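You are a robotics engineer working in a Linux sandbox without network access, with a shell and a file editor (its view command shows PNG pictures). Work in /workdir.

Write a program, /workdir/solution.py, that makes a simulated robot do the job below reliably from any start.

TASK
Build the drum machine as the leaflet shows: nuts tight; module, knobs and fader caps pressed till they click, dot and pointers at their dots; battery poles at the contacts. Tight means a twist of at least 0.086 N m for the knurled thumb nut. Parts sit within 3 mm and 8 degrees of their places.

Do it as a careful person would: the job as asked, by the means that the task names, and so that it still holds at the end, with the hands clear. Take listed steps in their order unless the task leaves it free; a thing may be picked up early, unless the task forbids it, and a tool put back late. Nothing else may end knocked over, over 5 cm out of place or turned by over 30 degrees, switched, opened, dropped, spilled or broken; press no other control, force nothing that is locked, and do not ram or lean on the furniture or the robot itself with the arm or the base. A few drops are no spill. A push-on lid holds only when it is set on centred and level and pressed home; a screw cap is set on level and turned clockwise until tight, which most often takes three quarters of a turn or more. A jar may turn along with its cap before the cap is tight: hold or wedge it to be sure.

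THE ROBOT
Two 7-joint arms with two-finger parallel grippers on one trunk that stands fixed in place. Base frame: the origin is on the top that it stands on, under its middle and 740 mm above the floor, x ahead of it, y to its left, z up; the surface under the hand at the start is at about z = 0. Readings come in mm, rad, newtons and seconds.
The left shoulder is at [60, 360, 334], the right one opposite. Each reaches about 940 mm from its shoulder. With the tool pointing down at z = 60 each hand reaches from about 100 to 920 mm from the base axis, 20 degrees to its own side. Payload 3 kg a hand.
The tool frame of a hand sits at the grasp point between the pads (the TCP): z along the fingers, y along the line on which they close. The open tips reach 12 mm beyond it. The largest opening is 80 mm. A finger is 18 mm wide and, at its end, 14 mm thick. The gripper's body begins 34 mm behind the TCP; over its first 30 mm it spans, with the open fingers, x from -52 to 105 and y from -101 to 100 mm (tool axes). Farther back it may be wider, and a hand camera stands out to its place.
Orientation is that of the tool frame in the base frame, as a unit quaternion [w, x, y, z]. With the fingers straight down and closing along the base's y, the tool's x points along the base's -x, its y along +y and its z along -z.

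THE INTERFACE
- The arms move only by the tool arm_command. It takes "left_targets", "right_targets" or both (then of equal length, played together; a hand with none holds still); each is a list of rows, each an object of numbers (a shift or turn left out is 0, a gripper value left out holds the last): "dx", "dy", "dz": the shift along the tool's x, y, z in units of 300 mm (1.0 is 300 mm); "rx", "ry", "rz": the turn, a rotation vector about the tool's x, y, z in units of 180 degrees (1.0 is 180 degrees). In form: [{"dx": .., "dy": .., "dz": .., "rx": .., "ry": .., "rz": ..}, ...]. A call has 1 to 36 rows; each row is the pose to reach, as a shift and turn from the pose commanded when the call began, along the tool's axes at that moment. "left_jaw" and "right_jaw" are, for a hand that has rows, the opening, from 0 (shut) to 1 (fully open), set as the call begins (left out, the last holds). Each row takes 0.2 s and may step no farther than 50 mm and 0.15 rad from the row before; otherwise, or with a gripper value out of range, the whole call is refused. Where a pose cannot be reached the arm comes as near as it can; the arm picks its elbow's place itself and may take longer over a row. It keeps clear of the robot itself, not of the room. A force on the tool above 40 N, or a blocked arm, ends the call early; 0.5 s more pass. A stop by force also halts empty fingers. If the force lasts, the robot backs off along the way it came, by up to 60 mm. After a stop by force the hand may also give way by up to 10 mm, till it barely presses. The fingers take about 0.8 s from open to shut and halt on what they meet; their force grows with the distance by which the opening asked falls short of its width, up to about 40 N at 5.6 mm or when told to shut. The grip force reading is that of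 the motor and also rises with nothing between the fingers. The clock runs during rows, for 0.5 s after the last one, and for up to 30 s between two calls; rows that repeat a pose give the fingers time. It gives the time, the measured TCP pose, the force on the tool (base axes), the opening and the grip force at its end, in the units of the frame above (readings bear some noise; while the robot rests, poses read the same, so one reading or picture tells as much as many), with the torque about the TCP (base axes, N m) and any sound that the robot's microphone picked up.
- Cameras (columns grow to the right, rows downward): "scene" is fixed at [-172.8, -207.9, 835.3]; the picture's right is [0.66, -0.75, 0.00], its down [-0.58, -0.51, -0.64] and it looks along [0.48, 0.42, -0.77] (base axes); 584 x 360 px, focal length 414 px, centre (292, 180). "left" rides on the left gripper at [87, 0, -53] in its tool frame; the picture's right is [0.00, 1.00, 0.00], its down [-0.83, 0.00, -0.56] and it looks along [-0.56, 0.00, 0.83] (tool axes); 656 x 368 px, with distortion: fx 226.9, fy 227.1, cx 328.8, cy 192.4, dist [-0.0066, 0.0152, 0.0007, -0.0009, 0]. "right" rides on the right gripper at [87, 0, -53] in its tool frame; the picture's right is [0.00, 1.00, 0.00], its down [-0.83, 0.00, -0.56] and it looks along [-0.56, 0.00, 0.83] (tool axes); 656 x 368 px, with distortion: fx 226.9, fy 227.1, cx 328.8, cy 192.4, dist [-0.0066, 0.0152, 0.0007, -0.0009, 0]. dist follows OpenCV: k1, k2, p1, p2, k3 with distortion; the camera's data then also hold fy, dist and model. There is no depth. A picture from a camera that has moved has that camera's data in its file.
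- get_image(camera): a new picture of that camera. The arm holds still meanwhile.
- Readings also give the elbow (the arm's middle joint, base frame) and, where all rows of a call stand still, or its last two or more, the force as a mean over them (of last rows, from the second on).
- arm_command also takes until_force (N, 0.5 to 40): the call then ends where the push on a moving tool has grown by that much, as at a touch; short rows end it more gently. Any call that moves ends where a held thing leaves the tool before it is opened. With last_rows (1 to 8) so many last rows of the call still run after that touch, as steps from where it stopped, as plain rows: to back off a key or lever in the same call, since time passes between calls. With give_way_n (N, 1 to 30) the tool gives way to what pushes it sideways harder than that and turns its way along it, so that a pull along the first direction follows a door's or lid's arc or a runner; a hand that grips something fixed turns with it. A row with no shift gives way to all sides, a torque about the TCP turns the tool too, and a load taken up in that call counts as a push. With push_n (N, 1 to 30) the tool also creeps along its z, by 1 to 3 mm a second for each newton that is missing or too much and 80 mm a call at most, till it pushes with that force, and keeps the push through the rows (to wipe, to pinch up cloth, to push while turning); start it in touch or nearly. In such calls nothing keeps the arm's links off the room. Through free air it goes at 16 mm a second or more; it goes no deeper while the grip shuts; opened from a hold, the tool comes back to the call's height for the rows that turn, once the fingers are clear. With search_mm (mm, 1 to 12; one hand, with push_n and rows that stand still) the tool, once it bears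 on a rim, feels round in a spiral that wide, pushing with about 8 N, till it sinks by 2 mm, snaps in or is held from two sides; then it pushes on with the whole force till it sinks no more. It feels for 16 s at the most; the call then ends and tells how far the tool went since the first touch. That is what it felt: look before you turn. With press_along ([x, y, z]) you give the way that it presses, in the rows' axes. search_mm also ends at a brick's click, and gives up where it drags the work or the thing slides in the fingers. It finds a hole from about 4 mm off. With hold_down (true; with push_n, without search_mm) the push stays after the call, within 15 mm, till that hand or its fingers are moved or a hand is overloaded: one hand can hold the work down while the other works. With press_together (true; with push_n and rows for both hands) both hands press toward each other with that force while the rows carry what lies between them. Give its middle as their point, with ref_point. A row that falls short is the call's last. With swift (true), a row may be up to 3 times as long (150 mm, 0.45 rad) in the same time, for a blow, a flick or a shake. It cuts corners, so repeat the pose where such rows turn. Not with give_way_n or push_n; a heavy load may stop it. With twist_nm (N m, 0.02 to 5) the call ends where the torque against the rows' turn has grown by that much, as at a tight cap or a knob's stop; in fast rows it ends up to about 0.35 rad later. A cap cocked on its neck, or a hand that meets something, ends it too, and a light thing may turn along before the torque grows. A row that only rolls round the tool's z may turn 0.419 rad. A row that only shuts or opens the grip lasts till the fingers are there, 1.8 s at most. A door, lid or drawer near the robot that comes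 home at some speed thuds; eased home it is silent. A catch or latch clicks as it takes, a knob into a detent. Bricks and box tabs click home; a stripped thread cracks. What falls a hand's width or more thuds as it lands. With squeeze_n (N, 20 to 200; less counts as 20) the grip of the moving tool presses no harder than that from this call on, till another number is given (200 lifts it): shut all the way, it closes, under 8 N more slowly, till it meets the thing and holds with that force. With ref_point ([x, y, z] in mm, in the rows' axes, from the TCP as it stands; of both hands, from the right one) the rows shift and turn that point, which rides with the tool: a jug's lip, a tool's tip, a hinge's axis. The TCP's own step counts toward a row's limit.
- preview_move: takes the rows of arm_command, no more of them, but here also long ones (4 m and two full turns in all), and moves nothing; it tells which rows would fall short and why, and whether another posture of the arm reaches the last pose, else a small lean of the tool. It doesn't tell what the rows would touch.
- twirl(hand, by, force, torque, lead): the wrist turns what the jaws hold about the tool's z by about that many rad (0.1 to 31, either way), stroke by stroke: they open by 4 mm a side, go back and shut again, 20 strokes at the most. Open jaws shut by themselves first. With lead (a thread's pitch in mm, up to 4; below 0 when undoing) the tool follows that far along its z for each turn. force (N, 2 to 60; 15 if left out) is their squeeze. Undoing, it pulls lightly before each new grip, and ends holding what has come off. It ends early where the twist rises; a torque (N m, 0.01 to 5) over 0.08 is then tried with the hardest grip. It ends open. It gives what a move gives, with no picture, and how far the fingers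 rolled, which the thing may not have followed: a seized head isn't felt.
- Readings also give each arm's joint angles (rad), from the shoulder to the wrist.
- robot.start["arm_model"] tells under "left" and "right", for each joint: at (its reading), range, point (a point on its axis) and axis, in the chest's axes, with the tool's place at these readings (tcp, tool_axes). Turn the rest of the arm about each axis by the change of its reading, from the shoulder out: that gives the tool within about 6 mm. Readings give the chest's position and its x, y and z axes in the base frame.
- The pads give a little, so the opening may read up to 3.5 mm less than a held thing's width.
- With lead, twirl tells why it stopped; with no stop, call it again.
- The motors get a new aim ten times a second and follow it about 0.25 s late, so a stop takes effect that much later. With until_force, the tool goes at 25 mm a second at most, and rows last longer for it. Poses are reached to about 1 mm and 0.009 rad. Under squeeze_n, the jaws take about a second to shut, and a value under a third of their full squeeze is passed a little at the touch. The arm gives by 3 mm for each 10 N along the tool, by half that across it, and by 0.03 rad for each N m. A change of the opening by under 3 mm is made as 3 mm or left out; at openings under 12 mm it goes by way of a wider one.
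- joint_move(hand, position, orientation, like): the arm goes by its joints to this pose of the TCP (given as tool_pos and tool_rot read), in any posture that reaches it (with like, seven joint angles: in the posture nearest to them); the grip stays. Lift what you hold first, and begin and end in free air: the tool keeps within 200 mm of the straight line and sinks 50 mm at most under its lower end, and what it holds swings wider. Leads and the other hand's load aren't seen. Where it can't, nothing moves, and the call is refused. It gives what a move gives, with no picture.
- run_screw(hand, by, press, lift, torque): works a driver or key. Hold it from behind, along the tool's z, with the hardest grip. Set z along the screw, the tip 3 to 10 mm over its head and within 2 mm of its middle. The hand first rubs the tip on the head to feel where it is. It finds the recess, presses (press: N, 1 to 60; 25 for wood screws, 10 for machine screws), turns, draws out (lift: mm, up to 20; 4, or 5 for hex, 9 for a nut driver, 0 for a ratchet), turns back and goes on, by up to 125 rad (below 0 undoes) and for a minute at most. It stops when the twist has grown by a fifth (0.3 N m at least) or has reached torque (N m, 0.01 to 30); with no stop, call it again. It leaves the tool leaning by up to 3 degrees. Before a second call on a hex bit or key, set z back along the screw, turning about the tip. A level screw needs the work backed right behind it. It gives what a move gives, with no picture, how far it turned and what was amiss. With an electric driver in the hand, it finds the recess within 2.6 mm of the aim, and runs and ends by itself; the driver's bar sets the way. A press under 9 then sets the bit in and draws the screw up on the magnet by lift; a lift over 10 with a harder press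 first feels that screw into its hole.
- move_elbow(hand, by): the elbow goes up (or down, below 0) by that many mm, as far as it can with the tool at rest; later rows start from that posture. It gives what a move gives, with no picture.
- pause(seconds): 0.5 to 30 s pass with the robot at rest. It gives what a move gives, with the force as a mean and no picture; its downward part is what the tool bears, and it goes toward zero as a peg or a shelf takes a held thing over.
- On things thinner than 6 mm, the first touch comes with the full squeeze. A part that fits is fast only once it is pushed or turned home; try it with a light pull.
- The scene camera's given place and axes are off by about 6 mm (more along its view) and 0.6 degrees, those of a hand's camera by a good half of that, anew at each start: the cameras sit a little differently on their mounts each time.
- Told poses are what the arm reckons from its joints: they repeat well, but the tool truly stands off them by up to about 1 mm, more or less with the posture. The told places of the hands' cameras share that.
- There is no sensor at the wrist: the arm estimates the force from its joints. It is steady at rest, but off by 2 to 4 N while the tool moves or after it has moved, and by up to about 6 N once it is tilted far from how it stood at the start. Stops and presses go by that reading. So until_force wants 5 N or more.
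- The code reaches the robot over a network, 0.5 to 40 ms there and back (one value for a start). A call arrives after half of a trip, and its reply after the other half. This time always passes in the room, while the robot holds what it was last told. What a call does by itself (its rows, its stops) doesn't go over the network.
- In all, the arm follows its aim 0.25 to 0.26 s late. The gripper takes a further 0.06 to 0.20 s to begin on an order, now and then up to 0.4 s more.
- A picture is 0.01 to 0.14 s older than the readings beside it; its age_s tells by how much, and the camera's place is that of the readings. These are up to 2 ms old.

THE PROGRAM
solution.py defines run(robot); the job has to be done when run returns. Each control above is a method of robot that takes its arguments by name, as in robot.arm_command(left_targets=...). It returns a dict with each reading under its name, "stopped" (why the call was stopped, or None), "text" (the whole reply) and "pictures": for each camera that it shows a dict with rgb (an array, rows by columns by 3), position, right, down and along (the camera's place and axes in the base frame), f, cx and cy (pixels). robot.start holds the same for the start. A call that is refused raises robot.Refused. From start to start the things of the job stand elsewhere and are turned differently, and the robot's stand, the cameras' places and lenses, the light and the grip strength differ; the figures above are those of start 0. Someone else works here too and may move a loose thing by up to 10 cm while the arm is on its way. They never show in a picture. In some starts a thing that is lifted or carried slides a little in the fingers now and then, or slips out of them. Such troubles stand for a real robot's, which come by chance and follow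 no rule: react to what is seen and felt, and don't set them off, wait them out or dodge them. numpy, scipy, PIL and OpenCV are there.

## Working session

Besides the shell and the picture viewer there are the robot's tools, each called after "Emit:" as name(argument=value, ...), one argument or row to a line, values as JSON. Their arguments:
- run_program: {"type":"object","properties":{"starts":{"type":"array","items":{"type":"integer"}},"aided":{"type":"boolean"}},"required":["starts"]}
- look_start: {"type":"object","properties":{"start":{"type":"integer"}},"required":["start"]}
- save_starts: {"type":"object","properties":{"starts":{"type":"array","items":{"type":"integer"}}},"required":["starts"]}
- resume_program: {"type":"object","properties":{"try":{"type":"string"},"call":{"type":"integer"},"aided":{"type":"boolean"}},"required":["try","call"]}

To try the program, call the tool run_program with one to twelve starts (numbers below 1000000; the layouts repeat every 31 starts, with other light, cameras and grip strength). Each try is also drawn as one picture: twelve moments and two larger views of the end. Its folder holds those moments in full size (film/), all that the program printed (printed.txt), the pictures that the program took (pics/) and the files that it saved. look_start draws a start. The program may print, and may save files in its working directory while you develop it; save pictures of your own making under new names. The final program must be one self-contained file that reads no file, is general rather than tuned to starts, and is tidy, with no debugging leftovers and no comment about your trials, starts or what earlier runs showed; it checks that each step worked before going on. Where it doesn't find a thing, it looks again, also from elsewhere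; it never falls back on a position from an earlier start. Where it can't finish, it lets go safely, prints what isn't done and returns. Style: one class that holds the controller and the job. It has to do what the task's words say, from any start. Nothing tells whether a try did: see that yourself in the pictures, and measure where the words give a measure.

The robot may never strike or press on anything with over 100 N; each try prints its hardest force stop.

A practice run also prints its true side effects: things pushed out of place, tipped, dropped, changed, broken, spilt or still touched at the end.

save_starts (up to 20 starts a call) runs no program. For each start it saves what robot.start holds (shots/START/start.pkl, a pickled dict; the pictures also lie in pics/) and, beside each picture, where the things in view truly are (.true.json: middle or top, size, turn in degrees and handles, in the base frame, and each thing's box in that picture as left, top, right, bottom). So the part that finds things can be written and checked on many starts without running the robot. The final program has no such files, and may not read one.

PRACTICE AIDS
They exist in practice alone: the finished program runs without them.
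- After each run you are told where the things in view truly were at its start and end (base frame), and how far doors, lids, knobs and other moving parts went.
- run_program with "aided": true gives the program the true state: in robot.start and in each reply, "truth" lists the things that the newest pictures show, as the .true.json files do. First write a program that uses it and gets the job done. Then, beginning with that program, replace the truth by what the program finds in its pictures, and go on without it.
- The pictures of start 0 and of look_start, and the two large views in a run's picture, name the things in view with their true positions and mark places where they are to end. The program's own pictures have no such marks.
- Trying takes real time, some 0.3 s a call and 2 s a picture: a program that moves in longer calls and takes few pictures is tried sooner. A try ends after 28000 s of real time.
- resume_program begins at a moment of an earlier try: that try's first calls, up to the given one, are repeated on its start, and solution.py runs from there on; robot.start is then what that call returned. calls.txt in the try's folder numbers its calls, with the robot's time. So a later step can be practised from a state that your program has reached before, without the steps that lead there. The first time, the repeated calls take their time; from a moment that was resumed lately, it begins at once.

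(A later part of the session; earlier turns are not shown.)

```bash
cd /workdir; cat src/30_motion.py src/35_travel.py src/40_vision.py
```

```text
    # ------------------------------------------------------------------ moves

    def _call(self, control, **arguments):
        try:
            self.state = getattr(self.robot, control)(**arguments)
        except self.robot.Refused as refusal:
            raise self.Trouble(f"{control} was refused: {refusal}") from refusal
        self.clicked |= any(sound in self.state["text"].partition("heard:")[2] for sound in ("snap", "click"))
        for hand, held in self.held.items():
            if held and (self.state[hand + "_width"] < held.width - 5 or "left the tool" in str(self.state["stopped"])):
                self.held[hand], self.lost = None, SimpleNamespace(thing=held.thing, hand=hand)
                self.shaken = True
                raise self.Trouble(f"the {held.thing.kind} slipped out of the fingers")
        return self.state

    def _play(self, hand, poses, opening=None, **options):
        """Takes a hand through poses in one call, and keeps track of the pose last commanded."""
        start = self.aim[hand]
        rows = []
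        for pose in poses:
            twist = self._between(start, pose).reshape(2, 3) @ start[:3, :3] / [[300.0], [180.0]]
            rows.append(dict(zip(("dx", "dy", "dz", "rx", "ry", "rz"), twist.ravel().tolist())))
        options[hand + "_targets"] = rows
        if opening is not None:
            options[hand + "_jaw"] = float(np.clip(opening / FULL_OPENING, 0, 1))
        reply = self._call("arm_command", **options)
        cut = reply["stopped"] or "push_n" in options or "out of reach" in reply["text"]
        self.aim[hand] = self._tool(hand) if cut else poses[-1]
        return reply

    def _line(self, hand, *corners, step=40.0, rest=1, **options):
        """Moves a hand straight from pose to pose, by so many mm a row, and rests at the last for some rows."""
        poses = []
        for start, end in zip((self.aim[hand], *corners), corners):
            twist = self._between(start, end)
            count = int(np.ceil(max(np.linalg.norm(twist[:3]) / step, np.linalg.norm(twist[3:]) / 7.5, 1)))
            poses += [self._twisted(start, twist * row / count) for row in range(1, count + 1)]
        return self._play(hand, poses + poses[-1:] * rest, **options)

    def _align(self, hand, pose):
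        """Brings a hand level with a pose more closely than one move does, by coming in anew where it is off."""
        for _ in range(8):
            miss = self._between(self._tool(hand), pose)[:2]
            off = np.abs(miss) > 0.25
            if not off.any():
                return
            aim = self._shifted(self.aim[hand], *(0.4 * miss * off))
            self._play(hand, [self._shifted(aim, *(-3.0 * np.sign(miss) * off)), aim, aim])

    def _jaws(self, hand, opening, **options):
        self._play(hand, [self.aim[hand]], opening, **options)
        return self.state[hand + "_width"]

    def _swing(self, hand, pose, joints):
        """Goes by the joints to a pose, in the posture given; tells whether the robot took that on."""
        x, y, z, w = Rotation.from_matrix(pose[:3, :3]).as_quat().tolist()
        try:
            reply = self._call("joint_move", hand=hand, position=pose[:3, 3].tolist(), orientation=[w, x, y, z],
                               like=(joints * self.arms[hand].signs).tolist())
        except self.Trouble:
            if self.lost:
                raise
            return False
        self.aim[hand] = self._tool(hand) if reply["stopped"] else pose
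        return True

    # ------------------------------------------------------------------ postures and routes

    def _reach(self, hand, poses, opening=FULL_OPENING, load=None, ignore=(), other_joints=None, near=None):
        """The best posture in which a hand can go straight through some poses, or None.

        It is given for the last pose, with a cost for strain, tight room and the way from near.
        """
        if any(goal.hand == hand and (np.abs(self._between(goal.pose, poses[-1])) < [25] * 3 + [10] * 3).all()
               for goal in self.barred):
            return None
        joints = self._solve(hand, poses[0])
        joints = joints[(np.abs(joints[:, 2]) < 1.8) & (joints[:, 1] > -0.9)]
        if not len(joints):
            return None
        joints = joints[np.argsort(self._strain(hand, joints))]
        joints = np.vstack([joints[:2], joints[2::4]])[:60]
        cost = FLIP * (np.abs(joints[:, 4]) > 1.5)
        for index, pose in enumerate(poses):
            if index:
                options = self._solve(hand, pose)
                if not len(options):
                    return None
                apart = np.abs(joints[:, None] - options).sum(2)
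                joints, cost = options[apart.argmin(1)], np.where(apart.min(1) < 1.3, cost, np.inf)
            middles, radii = self._spheres(hand, joints, opening, load)
            robot = self._robot_gap(hand, middles, radii, other_joints)
            floor = (middles[..., 2] - radii)[:, :len(ARM_SPHERES)].min(1)
            room = np.minimum(self._room_gap(middles, radii, ignore), floor - 2)
            cost += (self._strain(hand, joints) + 4 * np.maximum(1 - robot / (SWING_GAP + 20), 0) ** 2
                     + 3 * np.maximum(1 - room / 15, 0) ** 2) / len(poses)
            cost[(robot < ROBOT_GAP) | (room < ROOM_GAP)] = np.inf
            if not np.isfinite(cost).any():
                return None
        if near is not None:
            cost += 0.08 * np.abs(joints - near).sum(1)
        return SimpleNamespace(cost=cost.min(), joints=joints[cost.argmin()], pose=poses[-1], hand=hand)

    @staticmethod
    def _cheapest(options):
        return min((option for option in options if option), key=lambda option: option.cost, default=None)

    def _carried(self, hand):
        """The hand's opening, and points in its frame that outline what it holds."""
        held = self.held[hand]
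        return self.state[hand + "_width"], held and self._outline(held.thing.kind, held.pose)

    def _outline(self, kind, pose):
        rings = [self._ring(length, width or length, x, y, z)
                 for length, width, foot, top, x, y, _ in SOLIDS[kind] for z in ((foot,) if kind == "plate" else (foot, top))]
        return self._apply(pose, np.vstack([self._along(ring, 25.0)[:, :3] for ring in rings] + rings))

    def _leg(self, hand, start, end):
        """The least gaps, to the robot and to the room, on the straight way between two postures."""
        ends = self._chain(hand, [start, end]).tool[:, :3, 3]
        count = int(max(np.abs(end - start).max() / 0.07, np.linalg.norm(ends[1] - ends[0]) / 14, 1)) + 2
        joints = np.linspace(start, end, count)
        middles, radii = self._spheres(hand, joints, *self._carried(hand))
        floor = (middles[..., 2] - radii).min(1)
        tools = self._chain(hand, joints).tool
        astray = np.linalg.norm(tools[:, :3, 3] - np.linspace(*ends, count), axis=1).max()
        tame = astray < 150 and tools[:, 2, 3].min() > ends[:, 2].min() - 30 and tools[:, 2, 2].max() < -0.6
        robot = self._robot_gap(hand, middles, radii).min()
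        tame &= robot > SWING_GAP or abs(end[4] - start[4]) < 0.9
        return SimpleNamespace(robot=robot, tame=tame, tools=tools,
                               room=min(self._room_gap(middles, radii).min(), floor.min() - 5))

    def _stopovers(self, hand, start, end, count):
        """Postures with the tool down, scattered along the way between two others."""
        random = np.random.default_rng(count)
        found = []
        for share in np.clip(random.uniform(-0.25, 1.25, count), 0, 1):
            scatter = random.uniform(0, count / 200)
            joints = start + share * (end - start)
            tool = self._chain(hand, joints).tool[0]
            x, y, yaw = [*tool[:2, 3], self._yaw(tool)] + scatter * random.normal(0, [130, 130, 40])
            height = max(tool[2, 3], 2 * CARRY_HEIGHT * random.uniform(0.6, 1.0)) + 300 * random.uniform() ** 2
            found += self._nearest(hand, self._down(x, y, min(height, 600), yaw), joints + scatter * random.normal(0, 0.4, 7))
        return found

    def _nearest(self, hand, pose, joints):
        """The posture for a pose that is most like another, in a list that is empty if there is none."""
        options = self._solve(hand, pose)
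        return list(options[np.argsort(np.abs(options - joints).sum(1) + 0.3 * self._strain(hand, options))[:1]])

    def _exits(self, hand, joints):
        """Postures a little way off from one, and those by which a wrist that is turned over turns back."""
        tool = self._chain(hand, joints).tool[0]
        found = [near for x, y, z in product((-70, 0, 70), (-70, 0, 70), (0, 45))
                 for near in self._nearest(hand, self._shifted(tool, x, y, z), joints)]
        if abs(joints[4]) > 1.2:
            toward = np.arctan2(*(tool[:2, 3] - self.arms[hand].shoulder[:2])[::-1])
            middle = self.arms[hand].limits[6].mean()
            found += [(toward + turn, 0.1, 0.0, 2.5, np.sign(joints[4]) * 2.75 * share, 0.54 - 1.08 * share,
                       last + (middle - last) * (1 - share) / 2)
                      for turn in (-1.0, -0.5, 0.0, 0.5, 1.0) for share in (0.0, 0.5, 1.0) for last in (joints[6], middle)]
        return found

    def _roomy(self, hand, postures):
        """Those of some postures that have room about them."""
        postures = np.reshape(postures, (-1, 7))
        middles, radii = self._spheres(hand, postures, *self._carried(hand))
        return postures[(self._robot_gap(hand, middles, radii) > ROBOT_GAP + 15) & (self._room_gap(middles, radii) > WAY_GAP)]

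    def _route(self, hand, goal):
        """The quickest chain of postures to a goal whose legs are all clear, as (posture, leg)."""
        start = self._joints(hand)
        ends = [self._leg(hand, joints, joints) for joints in (start, goal)]
        nodes = np.array([start, goal])
        legs = {}
        for count, longest in ((0, np.inf), (50, np.inf), (200, 1.5), (300, 1.2)):
            if count:
                exits = self._exits(hand, start) + self._exits(hand, goal) if len(nodes) == 2 else []
                nodes = np.vstack([nodes, self._roomy(hand, exits + self._stopovers(hand, start, goal, count))])
            places = self._chain(hand, nodes).tool[:, :3, 3]
            spans = np.abs(nodes[:, None] - nodes).max(2)
            costs = 1.0 + spans + 0.002 * np.linalg.norm(places[:, None] - places, axis=2)
            costs[(spans > longest) | (np.abs(nodes[:, None, 4] - nodes[:, 4]) > (1.6 if count else 3.5))] = np.inf
            for _ in range(1 + count):
                before = shortest_path(costs, indices=0, return_predecessors=True)[1]
                if before[1] < 0:
                    break
                chain = [1]
                while chain[0]:
                    chain.insert(0, before[chain[0]])
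                pairs = list(zip(chain, chain[1:]))
                for pair in pairs:
                    leg = legs[pair] = legs.get(pair) or self._leg(hand, *nodes[list(pair)])
                    tight = [ends[node] for node in pair if node < 2]
                    if (not leg.tame or leg.room < min([WAY_GAP] + [end.room - 1.5 for end in tight])
                            or leg.robot < min([ROBOT_GAP + 12] + [end.robot - 3 for end in tight])):
                        costs[pair] = np.inf
                if all(np.isfinite(costs[pair]) for pair in pairs):
                    return [(nodes[pair[1]], legs[pair]) for pair in pairs]
        raise self.Trouble(f"the {hand} hand has no clear way")

    def _travel(self, goal):
        """Takes a hand to a goal as _reach gives it: by the joints, or by rows close to the robot."""
        hand = goal.hand
        try:
            route = self._route(hand, goal.joints)
            self.parked.discard(hand)
            for joints, leg in route:
                pose = goal.pose if joints is route[-1][0] else leg.tools[-1]
                if leg.robot < SWING_GAP or not self._swing(hand, pose, joints):
                    self._follow(hand, [*leg.tools[1:-1], pose])
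                self._expect_at(hand, pose)
        except self.Trouble:
            self.barred += [] if self.lost else [goal]
            raise

    def _follow(self, hand, poses):
        """Goes by rows along a dense trail of poses."""
        rows = [self.aim[hand]]
        for pose, after in zip(poses, poses[1:]):
            step = self._between(rows[-1], after)
            if np.linalg.norm(step[:3]) > 40 or np.linalg.norm(step[3:]) > 8:
                rows.append(pose)
        rows.append(poses[-1])
        rows = [self._twisted(start, self._between(start, end) * share) for start, end in zip(rows, rows[1:])
                for share in ((0.5, 1.0) if np.linalg.norm(self._between(start, end)[3:]) > 8 else (1.0,))]
        for first in range(0, len(rows), 18):
            if self._play(hand, rows[first:first + 18])["stopped"]:
                return

    def _expect_at(self, hand, pose):
        miss = self._between(self._tool(hand), pose)
        if self.state["stopped"] or np.linalg.norm(miss[:3]) > 6 or np.linalg.norm(miss[3:]) > 4:
            raise self.Trouble(f"the {hand} hand did not arrive: {self.state['stopped'] or 'it fell short'}")

    def _rest_posture(self, hand, point):
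        """A posture up and out of the way, with the shoulder's slim side turned to a point."""
        arm = self.arms[hand]
        toward = np.arctan2(*(point[:2] - arm.shoulder[:2])[::-1])
        turn = arm.side * np.clip(arm.side * toward, -1.7, 0.3)
        outward = arm.side * 0.95 - turn
        return np.array([turn, -0.12, outward, 1.1, 0.0, 2.04 + 0.12 * np.cos(outward), 0.0])

    def _park(self, hand, point):
        if hand in self.parked and np.linalg.norm(point[:2] - self.arms[hand].shoulder[:2]) > 480:
            return
        joints = self._rest_posture(hand, point)
        if np.abs(joints - self._joints(hand)).max() > 0.15:
            self._travel(SimpleNamespace(hand=hand, joints=joints, pose=self._chain(hand, joints).tool[0]))
        self.parked.add(hand)

    def _look(self, hand, x, y, height=SURVEY_HEIGHT):
        """A picture from about straight above a point, or None if the camera cannot get there."""
        poses = [self._down(0, 0, 0, yaw, pitch) for yaw in range(0, 360, 30) for pitch in (30, 10)]
        poses = [self._shifted(pose, *([x, y, height] - pose[:3, :3] @ CAMERA)) for pose in poses]
        for pitched in (poses[::2], poses[1::2]):
            goal = self._cheapest(self._reach(hand, [pose], *self._carried(hand), near=self._joints(hand))
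                                  for pose in pitched)
            if goal:
                self._travel(goal)
                return self._snap(hand)
        return None

    # ------------------------------------------------------------------ pictures and model fits

    def _snap(self, camera):
        picture = self.robot.get_image(camera=camera)["pictures"][camera]
        rgb = picture["rgb"].astype(np.float32)
        view = SimpleNamespace(
            camera=camera, rgb=cv2.GaussianBlur(rgb, (0, 0), 0.6),
            light=cv2.GaussianBlur((rgb / 255) ** GAMMA, (0, 0), 0.6),
            centre=np.array(picture["position"], float),
            axes=np.stack([picture["right"], picture["down"], picture["along"]], 1),
            focal=np.array([picture["f"], picture.get("fy", picture["f"])]),
            middle=np.array([picture["cx"], picture["cy"]]),
            dist=np.array(picture.get("dist", np.zeros(5)), float), tool=None, width=0.0)
        if camera in HANDS:
            view.tool, view.width = self._tool(camera), self.state[camera + "_width"]
        return view

    def _eye(self, view, mount=None):
        """Place and axes of a view's camera, corrected by how it sits on its mount."""
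        mount = self.mount[view.camera] if mount is None else mount
        return view.centre + view.axes @ mount[:3], view.axes @ cv2.Rodrigues(np.radians(mount[3:]))[0]

    def _project(self, view, points, mount=None):
        """Pixels of points; those behind or far beside the camera land far outside the picture."""
        centre, axes = self._eye(view, mount)
        local = (np.asarray(points) - centre) @ axes
        depth = np.maximum(local[..., 2], 1.0)
        x, y = local[..., 0] / depth, local[..., 1] / depth
        k1, k2, p1, p2, k3 = view.dist
        square = np.minimum(x * x + y * y, 3.2)
        gain = 1 + square * (k1 + square * (k2 + square * k3))
        near = square < 3.2
        bent = np.stack([x * gain + near * (2 * p1 * x * y + p2 * (square + 2 * x * x)),
                         y * gain + near * (2 * p2 * x * y + p1 * (square + 2 * y * y))], -1)
        return np.clip(bent * view.focal + view.middle, -5000, 5000)

    def _backproject(self, view, pixel, height):
        """The point at a height that a pixel shows."""
        (fx, fy), (cx, cy) = view.focal, view.middle
        lens = np.array([[fx, 0, cx], [0, fy, cy], [0, 0, 1]])
        x, y = cv2.undistortPoints(np.array([[pixel]], float), lens, view.dist)[0, 0]
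        centre, axes = self._eye(view)
        ray = axes @ [x, y, 1.0]
        return centre + ray * (height - centre[2]) / min(ray[2], -1e-3)

    def _paint(self, view, hulls, grow=0):
        """Mask of the pixels covered by convex point sets."""
        mask = np.zeros(view.rgb.shape[:2], np.uint8)
        for points in hulls:
            pixels = cv2.convexHull(np.round(self._project(view, points) * 8).astype(np.int32))
            cv2.fillConvexPoly(mask, pixels, 1, shift=3)
        if grow:
            mask = cv2.dilate(mask, np.ones((2 * grow + 1,) * 2, np.uint8))
        return mask > 0

    def _hulls(self, kind, pose, shapes=SOLIDS):
        return [self._apply(pose, self._corners(solid)) for solid in shapes[kind]]

    def _finger_mask(self, view):
        """Pixels hidden by the camera's own fingers."""
        if view.tool is None:
            return np.zeros(view.rgb.shape[:2], bool)
        pieces = [[(9, 0, 12), (9, 14, 12), (9, 0, -5), (9, 14, -5)],
                  [(9, 8, -5), (9, 15, -5), (11, 10, -22), (11, 27, -22), (11, 10, -45), (11, 27, -45)]]
        return self._paint(view, [
            self._apply(view.tool, [(face * x, side * (y + view.width / 2), z)
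                                    for x, y, z in piece for face in (1, -1)])
            for piece in pieces for side in (1, -1)], grow=3)

    @staticmethod
    def _sample(image, pixels):
        pixels = np.asarray(pixels, np.float32)
        return cv2.remap(image, pixels[..., 0], pixels[..., 1], cv2.INTER_LINEAR,
                         borderMode=cv2.BORDER_REPLICATE)

    @staticmethod
    def _lookup(mask, pixels, outside):
        """A mask's values at pixels, and a given value at or beyond the picture's border."""
        column, row = np.moveaxis(np.round(pixels).astype(int), -1, 0)
        within = (column > 2) & (column < mask.shape[1] - 3) & (row > 2) & (row < mask.shape[0] - 3)
        return np.where(within, mask[row * within, column * within], outside)

    def _across(self, view, poses, edges, mount=None):
        """The pixels of a model's edge points in one or many poses, and the ways along and out of the edges."""
        pixels, ahead = (self._project(view, points @ np.swapaxes(poses[..., :3, :3], -1, -2) + poses[..., None, :3, 3], mount)
                         for points in (edges[:, :3], edges[:, :3] + 0.2 * edges[:, 3:]))
        way = (ahead - pixels) / (np.linalg.norm(ahead - pixels, axis=-1, keepdims=True) + 1e-9)
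        return pixels, way, way[..., ::-1] * [-1, 1]

    def _hunt(self, shots, pose, ways, turns=(0,)):
        """The pose, shifted by some multiples of given ways and turned, that puts its edges on the strongest steps."""
        shifts = np.array([np.sum(parts, 0) for parts in product(*(np.outer(counts, way) for way, counts in ways))])
        best = -np.inf, pose
        for turn in turns:
            poses = np.tile(pose @ self._pose(yaw=turn), (len(shifts), 1, 1))
            poses[:, :3, 3] += shifts
            scores = np.zeros(len(poses))
            for view, image, edges, hidden in shots:
                pixels, _, out = self._across(view, poses, edges(pose))
                inner, outer = (self._sample(image, pixels + side * out) ** (1 / GAMMA) for side in (-1, 1))
                step = np.linalg.norm(inner - outer, axis=2) if image.ndim == 3 else np.maximum(inner - outer, 0)
                scores += np.where(self._lookup(hidden, pixels, True), 0.15, np.sqrt(np.minimum(step, 0.25))).sum(1)
            best = max(best, (scores.max(), poses[scores.argmax()]), key=lambda pair: pair[0])
        return best[1]

    def _edge_hits(self, view, image, pose, edges, reach, hidden, mount):
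        """Searches across each model edge for the step in the picture that belongs to it.

        In an image of one channel the inner side has to be the brighter one; in a colour image
        the step is sought between the colours on its two sides.
        """
        pixels, way, out = self._across(view, pose, edges, mount)
        offsets = np.arange(-reach - 1.5, reach + 1.51, 0.25)
        across = pixels[:, None] + offsets[:, None] * out[:, None]
        profile = sum(self._sample(image, across + step * way[:, None]) for step in (-1, 0, 1)) / 3
        level = profile.reshape(len(profile), -1).mean(1) + 0.004
        profile = (profile.T * 255 / GAMMA * level ** (1 / GAMMA - 1)).T
        if profile.ndim == 3:
            contrast = profile[:, :4].mean(1) - profile[:, -4:].mean(1)
            contrast /= np.linalg.norm(contrast, axis=1, keepdims=True) + 1e-6
            profile = np.einsum("nkc,nc->nk", profile, contrast)
        fall = profile[:, :-8] - profile[:, 8:]
        best = fall.argmax(1)
        peak = np.clip(best, 2, fall.shape[1] - 3)
        before, top, after = (fall[np.arange(len(peak)), peak + step] for step in (-2, 0, 2))
        offset = offsets[4 + peak] + 0.25 * (before - after) / np.minimum(before - 2 * top + after, -1e-3)
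        visible = ~self._lookup(hidden, pixels, True)
        return SimpleNamespace(edges=edges, pixels=pixels + offset[:, None] * out, out=out, visible=visible,
                               good=visible & (best == peak) & (top > 7))

    def _fit(self, shots, pose, freedoms, reaches, mount=None, stiffness=0.0):
        """Fits a pose, and a camera's mount if one is given, to the edges in some pictures.

        A shot is (view, image, function giving the model's edges for a pose, hidden pixels), and
        the freedoms are twists. Returns the pose, the mount and the share of edges that match.
        """
        freedoms = np.array(freedoms, float).reshape(-1, 6)
        count = len(freedoms)
        values = np.zeros(count + (0 if mount is None else 6))
        prior = np.r_[np.full(count, stiffness), [0.1] * 3, [1.0] * 3][:len(values)] + 1e-3

        def unpack(values):
            return (self._twisted(pose, values[:count] @ freedoms),
                    None if mount is None else mount + values[count:])

        def misses(values):
            placed, seat = unpack(values)
            return np.concatenate([
                ((self._project(shot[0], self._apply(placed, hit.edges[hit.good, :3]), seat)
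                  - hit.pixels[hit.good]) * hit.out[hit.good]).sum(1) for shot, hit in zip(shots, hits)])

        for reach in reaches:
            placed, seat = unpack(values)
            hits = [self._edge_hits(view, image, placed, edges(placed), reach, hidden, seat)
                    for view, image, edges, hidden in shots]
            for _ in range(3):
                miss = misses(values)
                slope = np.stack([(misses(values + step) - miss) / 0.01 for step in 0.01 * np.eye(len(values))], 1)
                weight = 1 / (1 + (miss / max(0.5, reach / 4)) ** 2)
                values = values - np.linalg.solve((slope.T * weight) @ slope + np.diag(prior),
                                                  (slope.T * weight) @ miss + prior * values)
        matched = int((np.abs(misses(values)) < 1.0).sum())
        placed, seat = unpack(values)
        return SimpleNamespace(pose=placed, mount=seat, matched=matched,
                               share=matched / max(1, sum(hit.visible.sum() for hit in hits)))
```

```bash
cd /workdir; cat src/45_case.py src/48_find.py src/50_survey.py
```

```text
    # ------------------------------------------------------------------ models to fit

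    def _part_shots(self, view, kind):
        """Shots of a part: of its top's rim, which no shadow blurs, and of its mark."""
        hidden = self._finger_mask(view)
        if kind == "plate":
            return [(view, view.light.min(2), lambda pose: self._plate_edges(view, pose), hidden)]
        rim = self._rim(SOLIDS[kind][0], 1.5)
        shots = [(view, view.light, lambda pose: rim, hidden)]
        if kind in MARKS:
            mark = MARKS[kind]
            edges = self._along(self._ring(*mark.shape)[::mark.sign], 0.7, margin=0.3 * bool(mark.shape[1]))
            edges = edges[edges[:, 1] < 7.5] if kind == "knob" else edges
            shots.append((view, view.light[..., mark.channel].copy(), lambda pose: edges, hidden))
        return shots

    def _rim(self, solid, spacing):
        """Edge points round the top of a solid, half way over its rounded edge."""
        length, width, _, top, x, y, radius = solid
        ring = self._ring(length - 0.6 * radius, width and width - 0.6 * radius, x, y, top - 0.3 * radius)
        return self._along(ring, spacing, margin=(radius + 0.5) * bool(width))

    def _plate_edges(self, view, pose):
        """The plate's printed dots, and those edges of its face that hide their own walls."""
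        top = SOLIDS["plate"][0][3]
        openings = [self._ring(32.2, 32.2, x, y, top) for x, y in SWITCHES]
        openings += [self._ring(5.3, 60.3, x, 0.0, top) for x, _ in STEMS]
        rows = np.vstack([self._along(self._ring(*SOLIDS["plate"][0][:2], z=top), 4.0, margin=2.0)]
                         + [self._along(ring[::-1], 2.5, margin=1.0) for ring in openings]
                         + [self._along(self._ring(8.4, 0, x, y, top)[::-1], 2.0) for x, y in SHAFTS])
        toward = self._apply(np.linalg.inv(pose), self._eye(view)[0]) - rows[:, :3]
        rows = rows[toward[:, 0] * rows[:, 4] < toward[:, 1] * rows[:, 3]]
        return np.vstack([rows] + [self._along(self._ring(4.1, 0, x, 82.75, top)[::-2], 2.0) for x, _ in SHAFTS])

    def _board_edges(self):
        """Outlines of the bright things on the case's board."""
        rings = [self._ring(15.7, 15.7, x, y, 30.3) for x, y in SWITCHES]
        rings += [self._ring(9.4, 71.4, x, 0.0, 32.7) for x, _ in STEMS]
        rings.append(self._ring(37.6, 17.7, *SOCKET, 21.6))
        straight = [self._along(ring, 3.0, margin=2.0) for ring in rings]
        round_ = [self._along(self._ring(15.1, 0, x, y, 30.3), 3.0) for x, y in SHAFTS]
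        return np.vstack(straight + round_)

    def _case_shots(self, view, hide=()):
        """Shots of the case's face as it is by now, the board or the plate, and of its cheeks."""
        steps = self.done + [self.placed] * bool(self.placed)
        fitted = [hull for step in steps if step.kind != "plate" for hull in self._hulls(step.kind, self._seat(step))]
        hidden = self._finger_mask(view) | self._paint(view, [*hide, *fitted], grow=2)
        rims = np.vstack([self._rim(solid, 5.0) for solid in SOLIDS["case"]])
        cheeks = view, view.light, lambda pose: rims, hidden
        for step in steps:
            if step.kind == "plate":
                return [(view, view.light.min(2), lambda pose: self._plate_edges(
                    view, pose @ self._pose(*step.seat)) + [*step.seat, 0, 0, 0], hidden), cheeks]
        board = self._board_edges()
        return [(view, view.light[..., 0].copy(), lambda pose: board, hidden), cheeks]

    def _seat(self, step, turn=0.0):
        return self.case.pose @ self._pose(*step.seat, turn)
    # ------------------------------------------------------------------ finding things

    def _tint(self, view):
        """Adds to a view how its pixels differ from the table: in red, in blue and in brightness.

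        The three are logarithms, and the first two, taken against green, give hue and saturation.
        """
        if hasattr(view, "tint"):
            return view
        logs = np.log(view.rgb + 6)
        tint = np.dstack([logs[..., 0] - logs[..., 1], logs[..., 2] - logs[..., 1], logs.mean(2)])
        if view.camera not in self.table_tint:
            counts, reds, blues = np.histogram2d(tint[..., 0].ravel(), tint[..., 1].ravel(), 40,
                                                 [(-0.35, 0.02), (-0.6, -0.1)])
            red, blue = np.unravel_index(ndimage.gaussian_filter(counts, 1.5).argmax(), counts.shape)
            like = np.hypot(tint[..., 0] - reds[red], tint[..., 1] - blues[blue]) < 0.07
            self.table_tint[view.camera] = np.median(tint[like], 0)
        view.tint = tint = tint - self.table_tint[view.camera]
        view.fingers = self._finger_mask(view)
        like = np.hypot(tint[..., 0], tint[..., 1]) < 0.09
        if like.mean() > 0.1:
            tint[..., 2] -= np.median(tint[like, 2])
        cast = np.minimum(tint[..., :2] @ SHADOW_CAST, -0.24 * tint[..., 2]).clip(0, 0.3)
        tint[..., :2] -= cast[..., None] * SHADOW_CAST
        view.saturation = np.hypot(tint[..., 0], tint[..., 1])
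        view.hue = np.degrees(np.arctan2(tint[..., 1], tint[..., 0]))
        view.table = (view.saturation < 0.09) & (np.abs(tint[..., 2] + 0.3) < 0.95) & ~view.fingers
        view.table = cv2.medianBlur(view.table.astype(np.uint8), 3) > 0
        return view

    def _coloured(self, view, colour):
        if colour == "black":
            return (view.saturation < 0.3) & (view.tint[..., 2] < -0.25) & ~view.table & ~view.fingers
        low, high, least = COLOURS[colour]
        mask = ((view.hue - low) % 360 < high - low) & (view.saturation > least) & ~view.fingers
        if colour == "cream":
            return mask & (view.saturation < 0.35) & (view.tint[..., 2] > 0.1)
        return mask & ~self._coloured(view, "red") if colour == "orange" else mask

    def _blobs(self, view, colour, shown=True):
        """The patches of a colour, each with its convex outline and the share of table around it."""
        size = int(np.clip(2 * view.focal[0] / view.centre[2], 1, 4))
        kernel = cv2.getStructuringElement(cv2.MORPH_ELLIPSE, (2 * size + 1,) * 2)
        mask = cv2.morphologyEx((self._coloured(view, colour) & shown).astype(np.uint8), cv2.MORPH_CLOSE, kernel)
        mask = cv2.morphologyEx(mask, cv2.MORPH_OPEN, cv2.getStructuringElement(cv2.MORPH_CROSS, (3, 3)))
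        for contour in cv2.findContours(mask, cv2.RETR_LIST, cv2.CHAIN_APPROX_SIMPLE)[0]:
            hull = cv2.convexHull(contour)[:, 0].astype(np.float32)
            area = cv2.contourArea(hull)
            if area > 14 and -cv2.contourArea(contour, oriented=True) > 0.6 * area:
                moments = cv2.moments(hull)
                middle = np.array([moments["m10"], moments["m01"]]) / moments["m00"]
                rim = self._along(np.c_[hull - middle, np.zeros(len(hull))], 2.0)[:, :2]
                rim += rim / np.linalg.norm(rim, axis=1, keepdims=True) * (2.5 + size)
                free = self._lookup(view.table, middle + rim, False).mean()
                yield SimpleNamespace(hull=hull, area=area, middle=middle, free=free)

    def _match(self, view, blob, kind, level=0.0):
        """The pose in which a part that stands at some level covers a patch best, and how well."""
        corners = self._corners(*SOLIDS[kind])
        inside = corners.mean(0)
        place = self._backproject(view, blob.middle, level + inside[2])
        best = 0.0, None
        for yaw in range(0, SYMMETRY[kind] or 1, 6):
            pose = self._pose(yaw=yaw)
            pose[:3, 3] = place - pose[:3, :3] @ inside
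            hull = cv2.convexHull(self._project(view, self._apply(pose, corners)).astype(np.float32))
            area = cv2.contourArea(hull)
            if not 0.35 < blob.area / max(area, 1) < 2.2:
                break
            common = cv2.intersectConvexConvex(hull, blob.hull)[0]
            best = max(best, (common / (area + blob.area - common), pose), key=lambda pair: pair[0])
        return best

    def _sightings(self, view, sorts=STOCK):
        """The small parts that a view shows on the table."""
        self._tint(view)
        held = self.held.get(view.camera)
        load = self._hulls(held.thing.kind, view.tool @ held.pose) if held else []
        covered = self._paint(view, self._hulls("case", self.case.pose, BULK) + load)
        found = []
        for colour in sorted({colour for _, colour in sorts}):
            for blob in self._blobs(view, colour):
                if self._lookup(covered, blob.middle, False):
                    continue
                for kind in [kind for kind, own in sorts if own == colour and blob.free > 0.3]:
                    cover, pose = self._match(view, blob, kind)
                    if cover > 0.45:
                        found.append(SimpleNamespace(kind=kind, colour=colour, pose=pose, view=view,
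                                                     score=cover * min(1.0, 0.3 + blob.free)))
        return found

    def _parts_in(self, views, sorts=STOCK):
        """The small parts that several views agree on, the surest first."""
        sightings = sorted((seen for view in views for seen in self._sightings(view, sorts)),
                           key=lambda seen: -seen.score)
        parts = []
        while sightings:
            part = sightings[0]
            same = [seen for seen in sightings if self._sort(seen) == self._sort(part) and self._apart(seen, part) < 16]
            sightings = [seen for seen in sightings if not any(seen is other for other in same)]
            weights = [seen.score * (seen.view.centre[2] / np.linalg.norm(seen.view.centre - seen.pose[:3, 3])) ** 4
                       for seen in same]
            place = np.average([seen.pose[:3, 3] for seen in same], 0, weights)
            part = self._thing(*self._sort(part), same[np.argmax(weights)].pose.copy(), sum(seen.score for seen in same))
            part.pose[:3, 3] = place
            for view in views:
                pixel = self._project(view, place + [0, 0, 8])
                if not any(seen.view is view for seen in same) and not self._lookup(view.fingers, pixel, True):
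                    part.score -= 0.6 if self._lookup(view.table, pixel, False) else 0.2
            parts.append(part)
        kept = []
        for part in sorted(parts, key=lambda part: -part.score - (part.kind == "battery")):
            if part.score > 0.3 and all(self._distance(other, part.pose[:3, 3]) > 6 for other in kept):
                kept.append(part)
        return kept

    @staticmethod
    def _thing(kind, colour, pose, score=1.0):
        """A thing of the kit.

        doubts counts the close looks that did not bear it out. It is astray if it does not stand
        upright on the table, and axis is what it was last tipped about.
        """
        return SimpleNamespace(kind=kind, colour=colour, pose=pose, score=score, measured=False, doubts=0,
                               astray=False, axis=np.zeros(3))

    @staticmethod
    def _sort(part):
        return part.kind, part.colour

    @staticmethod
    def _apart(one, other):
        return np.linalg.norm(one.pose[:2, 3] - other.pose[:2, 3])

    def _grid(self, height):
        """The middles of the map's cells, at a height."""
        cells = np.moveaxis(np.indices(MAP_SHAPE), 0, -1) * MAP_CELL + MAP_CORNER
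        return np.dstack([cells, np.full(MAP_SHAPE, height)])

    def _rectangles(self, views, length, width, height, count):
        """The poses in which a rectangle at some height best fills a gap in the table that views show."""
        grid = self._grid(height)
        pixels = [self._project(self._tint(view), grid) for view in views]
        table = np.sum([self._lookup(view.table, at, False) for view, at in zip(views, pixels)], 0)
        seen = np.sum([~self._lookup(view.fingers, at, True) for view, at in zip(views, pixels)], 0)
        filled = np.maximum((seen - 3 * table) / np.maximum(seen, 1), -1).astype(np.float32)
        around = np.moveaxis(np.indices((71, 71)) - 35, 0, -1) * MAP_CELL
        yaws = np.arange(0, 180, 3)
        scores = []
        for yaw in yaws:
            out = (np.abs(around @ self._pose(yaw=yaw)[:2, :2]) - [length / 2, width / 2]).max(2)
            kernel = np.where(out < -20, 0.15, np.clip(-out / 5, -1, 1) * (out < 15)).astype(np.float32)
            scores.append(cv2.filter2D(filled, -1, kernel / np.abs(kernel).sum()))
        best = np.max(scores, 0)
        peaks = np.argwhere((best == ndimage.maximum_filter(best, 9)) & (best > 0.3))
        peaks = sorted(map(tuple, peaks), key=lambda cell: -best[cell])[:count]
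        return [self._pose(*grid[cell][:2], 0.0, yaws[np.argmax(scores, 0)[cell]]) for cell in peaks]

    def _find_large(self, kind, views):
        """The empty case or the loose plate: the best fit among the gaps of its size, or None."""
        length, width, height = (234.0, 186.0, 30.0) if kind == "case" else (208.0, 180.0, 3.0)
        fits = []
        for guess in self._rectangles(views, length, width, height, 6):
            showing = sorted(views, key=lambda view: -self._showing(view, guess))[:2]
            for view in showing:
                shots = self._case_shots(view) if kind == "case" else self._part_shots(view, kind)
                fits += [self._fit(shots, guess @ self._pose(yaw=yaw), ON_TABLE, (7, 5, 3, 2, 2)) for yaw in (0, 180)]
        best = max(fits, key=lambda fit: fit.share * fit.matched, default=None)
        return self._thing(kind, "cream", best.pose, best.share) if best and best.share > 0.55 else None

    def _showing(self, view, pose):
        """How much of a large thing a view shows, and how squarely."""
        points = self._apply(pose, [(x, y, 20) for x in range(-100, 101, 40) for y in range(-80, 81, 40)])
        shown = ~self._lookup(self._tint(view).fingers, self._project(view, points), True)
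        return shown.mean() ** 2 * view.centre[2] / np.linalg.norm(view.centre - pose[:3, 3])

    def _carve(self, views):
        """Takes out of the map all that lies on or above the lines of sight to the bare table."""
        for view in views:
            patches = ndimage.label(ndimage.binary_erosion(self._tint(view).table, np.ones((3, 3))))[0]
            bare = (patches > 0) & (np.bincount(patches.ravel())[patches] > 2500)
            cells = np.argwhere(self.solid)
            points = np.c_[cells[:, 1:] * MAP_CELL + MAP_CORNER, MAP_LEVELS[cells[:, 0]]]
            passed = self._lookup(bare, self._project(view, points), False) & (points[:, 2] < view.centre[2] - 30)
            self.solid[tuple(cells[passed].T)] = False
            self.solid = np.logical_and.accumulate(self.solid)
        ground = self._grid(0.0)
        depths = np.flatnonzero((~self.solid[0]).sum(1) >= 12)
        self.wall = max(self.wall, ground[depths.max(initial=0), 0, 0])
        own = ground[..., 0] < 60
        for arm in self.arms.values():
            own |= np.linalg.norm(ground[..., :2] - arm.shoulder[:2], axis=2) < 100
        self.solid[:, own | (np.linalg.norm(ground, axis=2) < 90)] = False
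        self._unmap(self._things())
        self._slope_leaflets(ground[..., 0])
        self._unmap([])

    def _unmap(self, things):
        """Takes things of the kit out of the map, and works out the distances to what is left in it."""
        ground = self._grid(0.0)
        for thing in things:
            small = thing.kind in SYMMETRY
            covered = self._distance(thing, ground) < (14 if small else 22)
            footprint = self._distance(thing, ground + [0, 0, 8]) < 3
            if small and self.solid[MAP_LEVELS == 30][0][covered].sum() > footprint.sum():
                covered &= ~self.solid[MAP_LEVELS == 70][0]
            self.solid[:, covered] = False
        for level, solid in zip(self.distances, self.solid):
            level[:] = (cv2.distanceTransform((~solid).astype(np.uint8), cv2.DIST_L2, 5) - 0.5) * MAP_CELL

    def _mapped(self, part):
        """The height of what the map holds at a part's place."""
        row, column = np.clip(np.round((part.pose[:2, 3] - MAP_CORNER) / MAP_CELL).astype(int), 0, np.array(MAP_SHAPE) - 1)
        return MAP_LEVELS[self.solid[:, row, column]].max(initial=0)

    def _slope_leaflets(self, depth):
        """Cuts the map back to the leaning faces of the leaflets, known by their long, straight feet."""
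        before_wall = self.solid[0, depth[:, 0] < self.wall - 45]
        fronts = depth[np.maximum(len(before_wall) - np.logical_and.accumulate(before_wall[::-1]).sum(0), 0), 0]
        places, counts = np.unique(fronts[(fronts > 300) & (fronts < self.wall - 100)], return_counts=True)
        if counts.max(initial=0) > 20:
            foot = places[counts.argmax()]
            along = ndimage.binary_closing(np.abs(fronts - foot) <= 15, np.ones(12))
            along = ndimage.binary_opening(along, np.ones(30))
            face = (depth - foot + 5) / np.tan(np.radians(LEAFLET_LEAN))
            self.solid[(MAP_LEVELS[:, None, None] > np.maximum(face - 5, 0)) & (depth > foot - 16) & along] = False
    # ------------------------------------------------------------------ survey

    def _rise(self):
        """Takes both hands from where they start to a height that clears all that stands about."""
        for hand in HANDS:
            x, _, z = self.aim[hand][:3, 3]
            self._line(hand, self._shifted(self.aim[hand], x=min(0, 590 - x), z=max(0, 370 - z)), rest=0)

    def _take_over(self, hand, point):
        """Gets the other arm out of the way of work at a point."""
        self._park(self._other(hand), point)

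    def _survey(self):
        """Maps the room, finds the kit and calibrates both cameras."""
        self._rise()
        views = []
        for hand in HANDS:
            self._take_over(hand, np.array([320.0, 60.0]))
            views += filter(None, [self._look(hand, x, y) for x, y in SURVEY_SPOTS[hand]])
        self.case = self._find_large("case", views)
        if not self.case:
            raise self.Trouble("the case is not to be seen")
        self._carve(views)
        for hand in reversed(HANDS):
            self._calibrate(hand, [view for view in views if view.camera == hand])
        self.loose = list(filter(None, [self._find_large("plate", views)]))
        for part in self._parts_in(views):
            if sum(self._sort(part) == self._sort(other) for other in self.loose) < STOCK[self._sort(part)]:
                self.loose.append(part)
        self.solid[:] = True
        self._carve(views)

    def _calibrate(self, hand, views):
        """Finds how a hand's camera sits on its mount, from several sides of the empty case."""
        far = [self._case_shots(view)[0] for view in views if self._showing(view, self.case.pose) > 0.4]
        near = [self._case_shots(view)[0] for view in self._circle([hand], self.case.pose, 2)]
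        rough = self._fit(far or near, self.case.pose, ON_TABLE, (7, 5, 3, 2), np.zeros(6))
        fit = self._fit(far + near, rough.pose, ON_TABLE, (12, 8, 6, 4, 3, 2, 2), rough.mount)
        if fit.share < 0.5:
            raise self.Trouble(f"the {hand} camera's pictures of the case do not agree")
        self.case.pose, self.mount[hand] = fit.pose, fit.mount

    def _circle(self, hands, pose, count):
        """Close pictures of a place on the table, from sides that lie far apart."""
        goals = []
        for hand, yaw, (x, y) in product(hands, range(0, 360, 45), [(0, 0), (60, 0), (-60, 0), (0, 50), (0, -50)]):
            goal = self._reach(hand, [pose @ self._down(x, y, 115, yaw)], near=self._joints(hand),
                               other_joints=self._rest_posture(self._other(hand), pose[:3, 3]))
            if goal:
                goal.cost += np.hypot(x, y) / 100 + 2 * (hand in self.parked)
                goals.append(goal)
        if not goals:
            raise self.Trouble("no camera can get close enough")
        views = []
        for _ in range(count):
            goal = self._cheapest(goals)
            views.append(self._view_from(goal))
            for other in goals:
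                other.cost += 1.5 * (1 + goal.pose[:3, 0] @ other.pose[:3, 0]) ** 2 + 2 * (other.hand != goal.hand)
        return views

    def _view_from(self, goal):
        """Takes a hand to a goal and gives its camera's picture from there, once it is at rest."""
        self._take_over(goal.hand, goal.pose[:3, 3])
        self._travel(goal)
        self._play(goal.hand, [self.aim[goal.hand]])
        return self._snap(goal.hand)
```

```bash
cd /workdir; cat src/55_plan.py src/60_watch.py
```

```text
    # ------------------------------------------------------------------ plans

    def _grip(self, kind, yaw, lean=0.0):
        """A tool pose on a part, in the part's frame."""
        height = HANDLING[kind].tips + 5 * np.cos(np.radians(lean)) + 9 * abs(np.sin(np.radians(lean)))
        middle = HANDLE if kind == "plate" else (0.0, 0.0)
        return self._down(*middle, height, yaw, lean) @ self._pose(z=5 - TIP)

    @staticmethod
    def _span(kind, grip):
        """The width of a part between the fingers."""
        length, width = SOLIDS[kind][kind == "plate"][:2]
        length = BATTERY_LENGTH if kind == "battery" else length
        return np.abs(grip[:2, 1]) @ [length, width] if width else length

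    def _dip(self, hand, pose, foot, opening, ignore, near=None):
        """The goal from which a hand goes straight down to a pose, where its part's foot is that high."""
        for top in (CARRY_HEIGHT, LOW_CARRY_HEIGHT):
            poses = [self._raised(pose, share * (top - foot)) for share in (0.0, 0.5, 1.0)]
            goal = self._reach(hand, poses, opening, ignore=ignore, near=near,
                               other_joints=self._rest_posture(self._other(hand), pose[:3, 3]))
            if goal or np.linalg.norm(pose[:2, 3] - self.arms[hand].shoulder[:2]) > 300:
                return goal
        return None

    def _raised(self, pose, height):
        """A tool pose drawn up by some height, and back a little if the tool leans."""
        return self._shifted(pose, *(-height * pose[:2, 2]), height)

    def _picks(self, hand, part, yaws, leans=(0,), ignore=()):
        """The ways in which a hand can take a part."""
        picks = []
        for yaw, lean in product(yaws, leans):
            grip = self._grip(part.kind, yaw, lean)
            opening = self._span(part.kind, grip) + 2 * GRIP_ROOM
            pick = self._dip(hand, part.pose @ grip, part.pose[2, 3], opening, [*self._under(part), *ignore], self._joints(hand))
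            if pick:
                askew = 2.0 * bool(SYMMETRY.get(part.kind) and yaw % 90)
                vars(pick).update(part=part, yaw=yaw, lean=lean, grip=grip, opening=opening,
                                  cost=pick.cost + abs(lean) / 15 + askew)
                picks.append(pick)
        return picks

    def _seatings(self, hand, step):
        """The ways in which a hand can bring a part to a step's seat: the one that it holds, or any."""
        way, held = HANDLING[step.kind], self.held[hand]
        beside = step.kind == "pad" and any(
            other.seat[1:] == step.seat[1:] and abs(other.seat[0] - step.seat[0]) < 50 for other in self.done)
        if held:
            grips = [self._pose(yaw=turn) @ np.linalg.inv(held.pose) for turn in range(0, 360, way.turn)]
        else:
            grips = [self._grip(step.kind, yaw) for yaw in way.grips]
        seatings = []
        for grip in grips:
            if beside and abs(grip[0, 1]) > 0.5:
                continue
            seating = self._dip(hand, self._seat(step) @ grip, step.seat[2], self._span(step.kind, grip) + way.free,
                                [self.case], self._joints(hand) if held else None)
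            if seating and step.kind == "nut":
                back, on = self._stroke(hand, seating.joints, self._rest_posture(self._other(hand), seating.pose[:3, 3]))
                seating.cost += 400 / (back + on) - on / 400 if back + on >= 60 and on >= 30 else np.inf
            if seating and np.isfinite(seating.cost):
                seating.grip, seating.yaw = grip, round(self._yaw(grip))
                seatings.append(seating)
        return seatings

    def _stroke(self, hand, joints, other_joints=None):
        """By how many degrees a hand in some posture can roll anticlockwise and clockwise."""
        rolls = np.arange(-260, 261, 5)
        sweep = joints + np.outer(np.radians(rolls), np.eye(7)[6])
        middles, radii = self._spheres(hand, sweep, 30.0)
        limits = self.arms[hand].limits[6]
        clear = ((self._robot_gap(hand, middles, radii, other_joints) > ROBOT_GAP + 4)
                 & (self._room_gap(middles, radii, [self.case]) > 8)
                 & (np.abs(sweep[:, 6] - limits.mean()) < np.ptp(limits) / 2 - 0.6))
        stretches = ndimage.label(clear | (rolls == 0))[0]
        window = rolls[stretches == stretches[rolls == 0]]
        return -window[0], window[-1]

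    def _plan(self, parts, step, seatings, ignore=()):
        """The cheapest way to take one of some parts straight to a step's seat, or None."""
        way = HANDLING[step.kind]
        return self._cheapest(
            SimpleNamespace(pick=pick, seating=seating, spot=None,
                            cost=pick.cost + seating.cost + 0.3 * np.abs(pick.joints - seating.joints).sum()
                            + (hand in self.parked) - part.measured)
            for hand in HANDS if seatings[hand] for part in parts
            for pick in self._picks(hand, part, way.grips, ignore=ignore)
            for seating in seatings[hand] if (seating.yaw - pick.yaw) % way.turn == 0)

    def _spots(self, part, yaw, hands):
        """Free places on the table for a part, the handiest first for some hands."""
        places = np.array(list(product(range(140, 560, 20), range(-600, 701, 20), [0.0])))
        outline = self._outline(part.kind, self._pose(yaw=yaw)) * [1, 1, 0]
        points = places[:, None] + np.vstack([outline, outline / 2, outline[:1] * 0]) + [0, 0, 3]
        radii = np.zeros(points.shape[1])
        bases = np.vstack([self._base_spheres(hand) for hand in HANDS])
        room = np.minimum(self._room_gap(points, radii, [part]), self._gap(points, radii, bases))
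        cost = np.linalg.norm(places - part.pose[:3, 3], axis=1) - (6 if part.astray else 3) * np.minimum(room, 60 + 70 * part.astray)
        for hand in HANDS:
            reach = np.linalg.norm(places[:, :2] - self.arms[hand].shoulder[:2], axis=1)
            cost += 3 * np.maximum(320 - reach, (reach - 730) * (hand in hands)).clip(0)
        cost += 3 * np.maximum(220 - np.linalg.norm(places, axis=1), 0)
        cost[room < (8 if part.kind == "plate" else 28)] = np.inf
        return [self._pose(*places[index], yaw) for index in np.argsort(cost)[:30:5] if np.isfinite(cost[index])]

    def _relay_plan(self, parts, step, seatings):
        """A way to set one of some parts down where it can be taken straight to a step's seat, or None."""
        yaws = range(0, 360, 30 if step.kind in ("nut", "knob", "pad") else 90)
        picks = [pick for hand in HANDS for part in parts
                 for pick in self._picks(hand, part, yaws, (0, -15, 15, -28, 30, 48))]
        finisher = self._cheapest(seatings["left"] + seatings["right"]).hand
        for pick, turn in product(sorted(picks, key=lambda pick: pick.cost)[:5], (0, 30, -30, 90, -90, 180)):
            relays = []
            for spot in self._spots(pick.part, self._yaw(pick.part.pose) + turn, (pick.hand, finisher)):
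                drop = self._dip(pick.hand, spot @ pick.grip, 0.0, pick.opening, [pick.part], pick.joints)
                plan = drop and self._plan([self._thing(*self._sort(step), spot)], step, seatings, [pick.part])
                if plan:
                    relays.append(SimpleNamespace(pick=pick, spot=spot, cost=2 + pick.cost + drop.cost + plan.cost
                                                  + 0.3 * np.abs(drop.joints - pick.joints).sum()))
            if relays:
                return self._cheapest(relays)
        return None

    # ------------------------------------------------------------------ keeping track

    def _of_sort(self, sort, things):
        return [thing for thing in things if self._sort(thing) == sort]

    def _missing(self, sort):
        """How many parts of a sort are not accounted for."""
        known = [part for part in self.loose if not part.doubts] + [held.thing for held in self.held.values() if held]
        return STOCK.get(sort, 1) - len(self._of_sort(sort, known + self.done))

    def _update(self, view):
        """Brings the small parts' places up to date with a picture: someone may have moved one."""
        def pixel(part):
            return self._project(view, part.pose[:3, 3] + [0, 0, 8])

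        def plain(part):
            steep = np.linalg.norm(view.centre - part.pose[:3, 3]) < 2 * view.centre[2]
            return part.kind != "plate" and not part.astray and steep and not self._lookup(view.fingers, pixel(part), True)

        seen = list(filter(plain, self._parts_in([view])))
        for part in list(filter(plain, self.loose)):
            same = [other for other in self._of_sort(self._sort(part), seen) if self._apart(other, part) < 16]
            if same and self._apart(same[0], part) > 6:
                part.pose, part.measured = self._alike(part.kind, same[0].pose, part.pose), False
            elif not same and self._lookup(view.table, pixel(part), False):
                self._forget(part)
        for part in seen:
            sort = self._sort(part)
            wanted = len(self._of_sort(sort, self.done)) < STOCK[sort] and self._missing(sort) >= 0
            new = all(self._distance(other, part.pose[:3, 3]) > 6 for other in self.loose)
            if wanted and new and part.score > 0.6 and self._mapped(part) < 40:
                self.loose.append(part)
                self._unmap([part])

    def _forget(self, part):
        self.loose = [other for other in self.loose if other is not part]

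    def _alike(self, kind, pose, like):
        """Of the poses that are all one for a kind of part, the one turned most like another."""
        turn = SYMMETRY[kind] or 1e-3
        return pose @ self._pose(yaw=turn * np.round((self._yaw(like) - self._yaw(pose)) / turn))

    def _locate(self, view, kind, pose, ways, turn=0):
        """Fits a part to a picture: shifted along some ways by some steps, and turned within a range.

        The plate is large enough to be fitted in all six freedoms. The battery's band is as dark as
        a shadow, so it is told by its colour.
        """
        shots = self._part_shots(view, kind)
        if kind == "plate":
            return self._fit(shots, pose, np.eye(6), (9, 6, 3, 2), stiffness=0.5)
        hints = []
        if kind == "battery":
            unbanded = self._coloured(self._tint(view), "orange") | view.table
            hints = [(view, cv2.blur(unbanded.astype(np.float32), (3, 3)), *shots[1][2:])]
        turn *= kind != "nut"
        pose = self._hunt(shots + hints, pose, ways, np.arange(-turn / 2, turn / 2 + 1, 4))
        freedoms = [(*way, 0, 0, 0) for way, _ in ways] + [(0, 0, 0, *30 * pose[:3, 2])] * bool(turn)
        fit = self._fit(shots, pose, freedoms, (2, 1.5), stiffness=0.3)
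        if hints:
            fit.share = min(fit.share + 0.25, 1 - self._covers(view, unbanded, fit.pose, *MARKS[kind].shape))
        elif kind in MARKS:
            fine = self._fit(shots[1:], fit.pose, freedoms, (1.5, 1.5), stiffness=3.0)
            fit.pose, fit.share = fine.pose, min(fit.share + 0.2, fine.share)
        return fit

    def _covers(self, view, mask, pose, length, width, x, y, z):
        """The share of a level face of a part that a mask covers."""
        points = self._along(self._ring(0.65 * length, 0.65 * width, x, y, z), 1.0)[:, :3]
        return self._lookup(mask, self._project(view, self._apply(pose, points)), False).mean()

    def _measure(self, view, part):
        """Finds just how a part stands on the table, and tells whether it does so the right way up."""
        ways = [(way, np.arange(-13, 14)) for way in np.eye(3)[:2]]
        plate = part.kind == "plate"
        fit = self._locate(view, part.kind, part.pose if plate else self._standing(part), ways, HANDLING[part.kind].turn)
        part.astray = fit.share < (SURE if plate else UPRIGHT)
        if not part.astray:
            part.pose, part.measured, part.doubts = fit.pose, True, 0
        elif plate:
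            self._forget(part)
        return not part.astray

    def _on_seat(self, view, step):
        """The pose of a step's part if a picture shows it on its seat or a little above it, else None."""
        ways = [(np.eye(3)[2], np.arange(-2, 7, 0.5)), (view.tool[:3, 1], np.arange(-2, 2.5, 0.5))]
        fit = self._locate(view, step.kind, self._seat(step), ways, 360 if step.kind == "knob" else 24)
        length, width, _, top, x, y, _ = SOLIDS[step.kind][0]
        coloured = self._covers(view, self._coloured(self._tint(view), step.colour), fit.pose, length, width, x, y, top)
        return fit.pose if fit.share > SURE and (step.kind == "plate" or coloured > 0.55) else None

    def _track_case(self, view, hide=()):
        """Finds just how the case stands, for the hand that took a picture over it; tells whether it is there.

        A little height and tilt are let in as well: they take up the arm's own errors in this posture.
        """
        shots = self._case_shots(view, hide)
        level = self._pose(*self.case.pose[:2, 3], 0.0, self._yaw(self.case.pose))
        fit = self._fit(shots, level, ON_TABLE, (7, 4, 2, 2))
        if fit.share < SURE:
            self._find_case(view.camera)
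            return False
        self.case.pose = self._fit(shots[:1], fit.pose, np.diag([1, 1, 0.75, 0.2, 0.2, 1]), (2, 2), stiffness=2.0).pose
        return True

    def _find_case(self, hand):
        """Looks for the case from high above, near its last place."""
        x, y = self.case.pose[:2, 3]
        for dx, dy in ((0, 0), (80, -80), (80, 80)):
            view = self._look(hand, x + dx, y + dy)
            case = view and self._find_large("case", [view])
            if case:
                self.case.pose = case.pose
                return
        raise self.Trouble("the case is not to be seen")

    def _search(self, sort, first=()):
        """Looks for a missing part of some sort: from some spots first, then all over the table."""
        hands = sorted(HANDS, key=self.parked.__contains__)
        examined = []
        for hand, *spot in [*first, *((hand, *spot) for hand in hands for spot in SURVEY_SPOTS[hand])]:
            with suppress(self.Trouble):
                self._take_over(hand, np.array(spot))
                view = self._look(hand, *spot)
                if view:
                    self._seek(view, sort, examined)
            if self._missing(sort) <= 0:
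                return

    def _seek(self, view, sort, examined):
        """Adds the parts of a sort that a picture shows; those that are in doubt are examined, once."""
        if sort[0] == "plate":
            self.loose += filter(None, [self._find_plate(view) or self._find_large("plate", [view])])
            return
        self._update(view)
        for part in self._suspects(view, sort):
            if self._missing(sort) > 0 and all(self._apart(part, other) > 25 for other in examined):
                examined.append(part)
                if self._examine(part):
                    self.loose.append(part)
```

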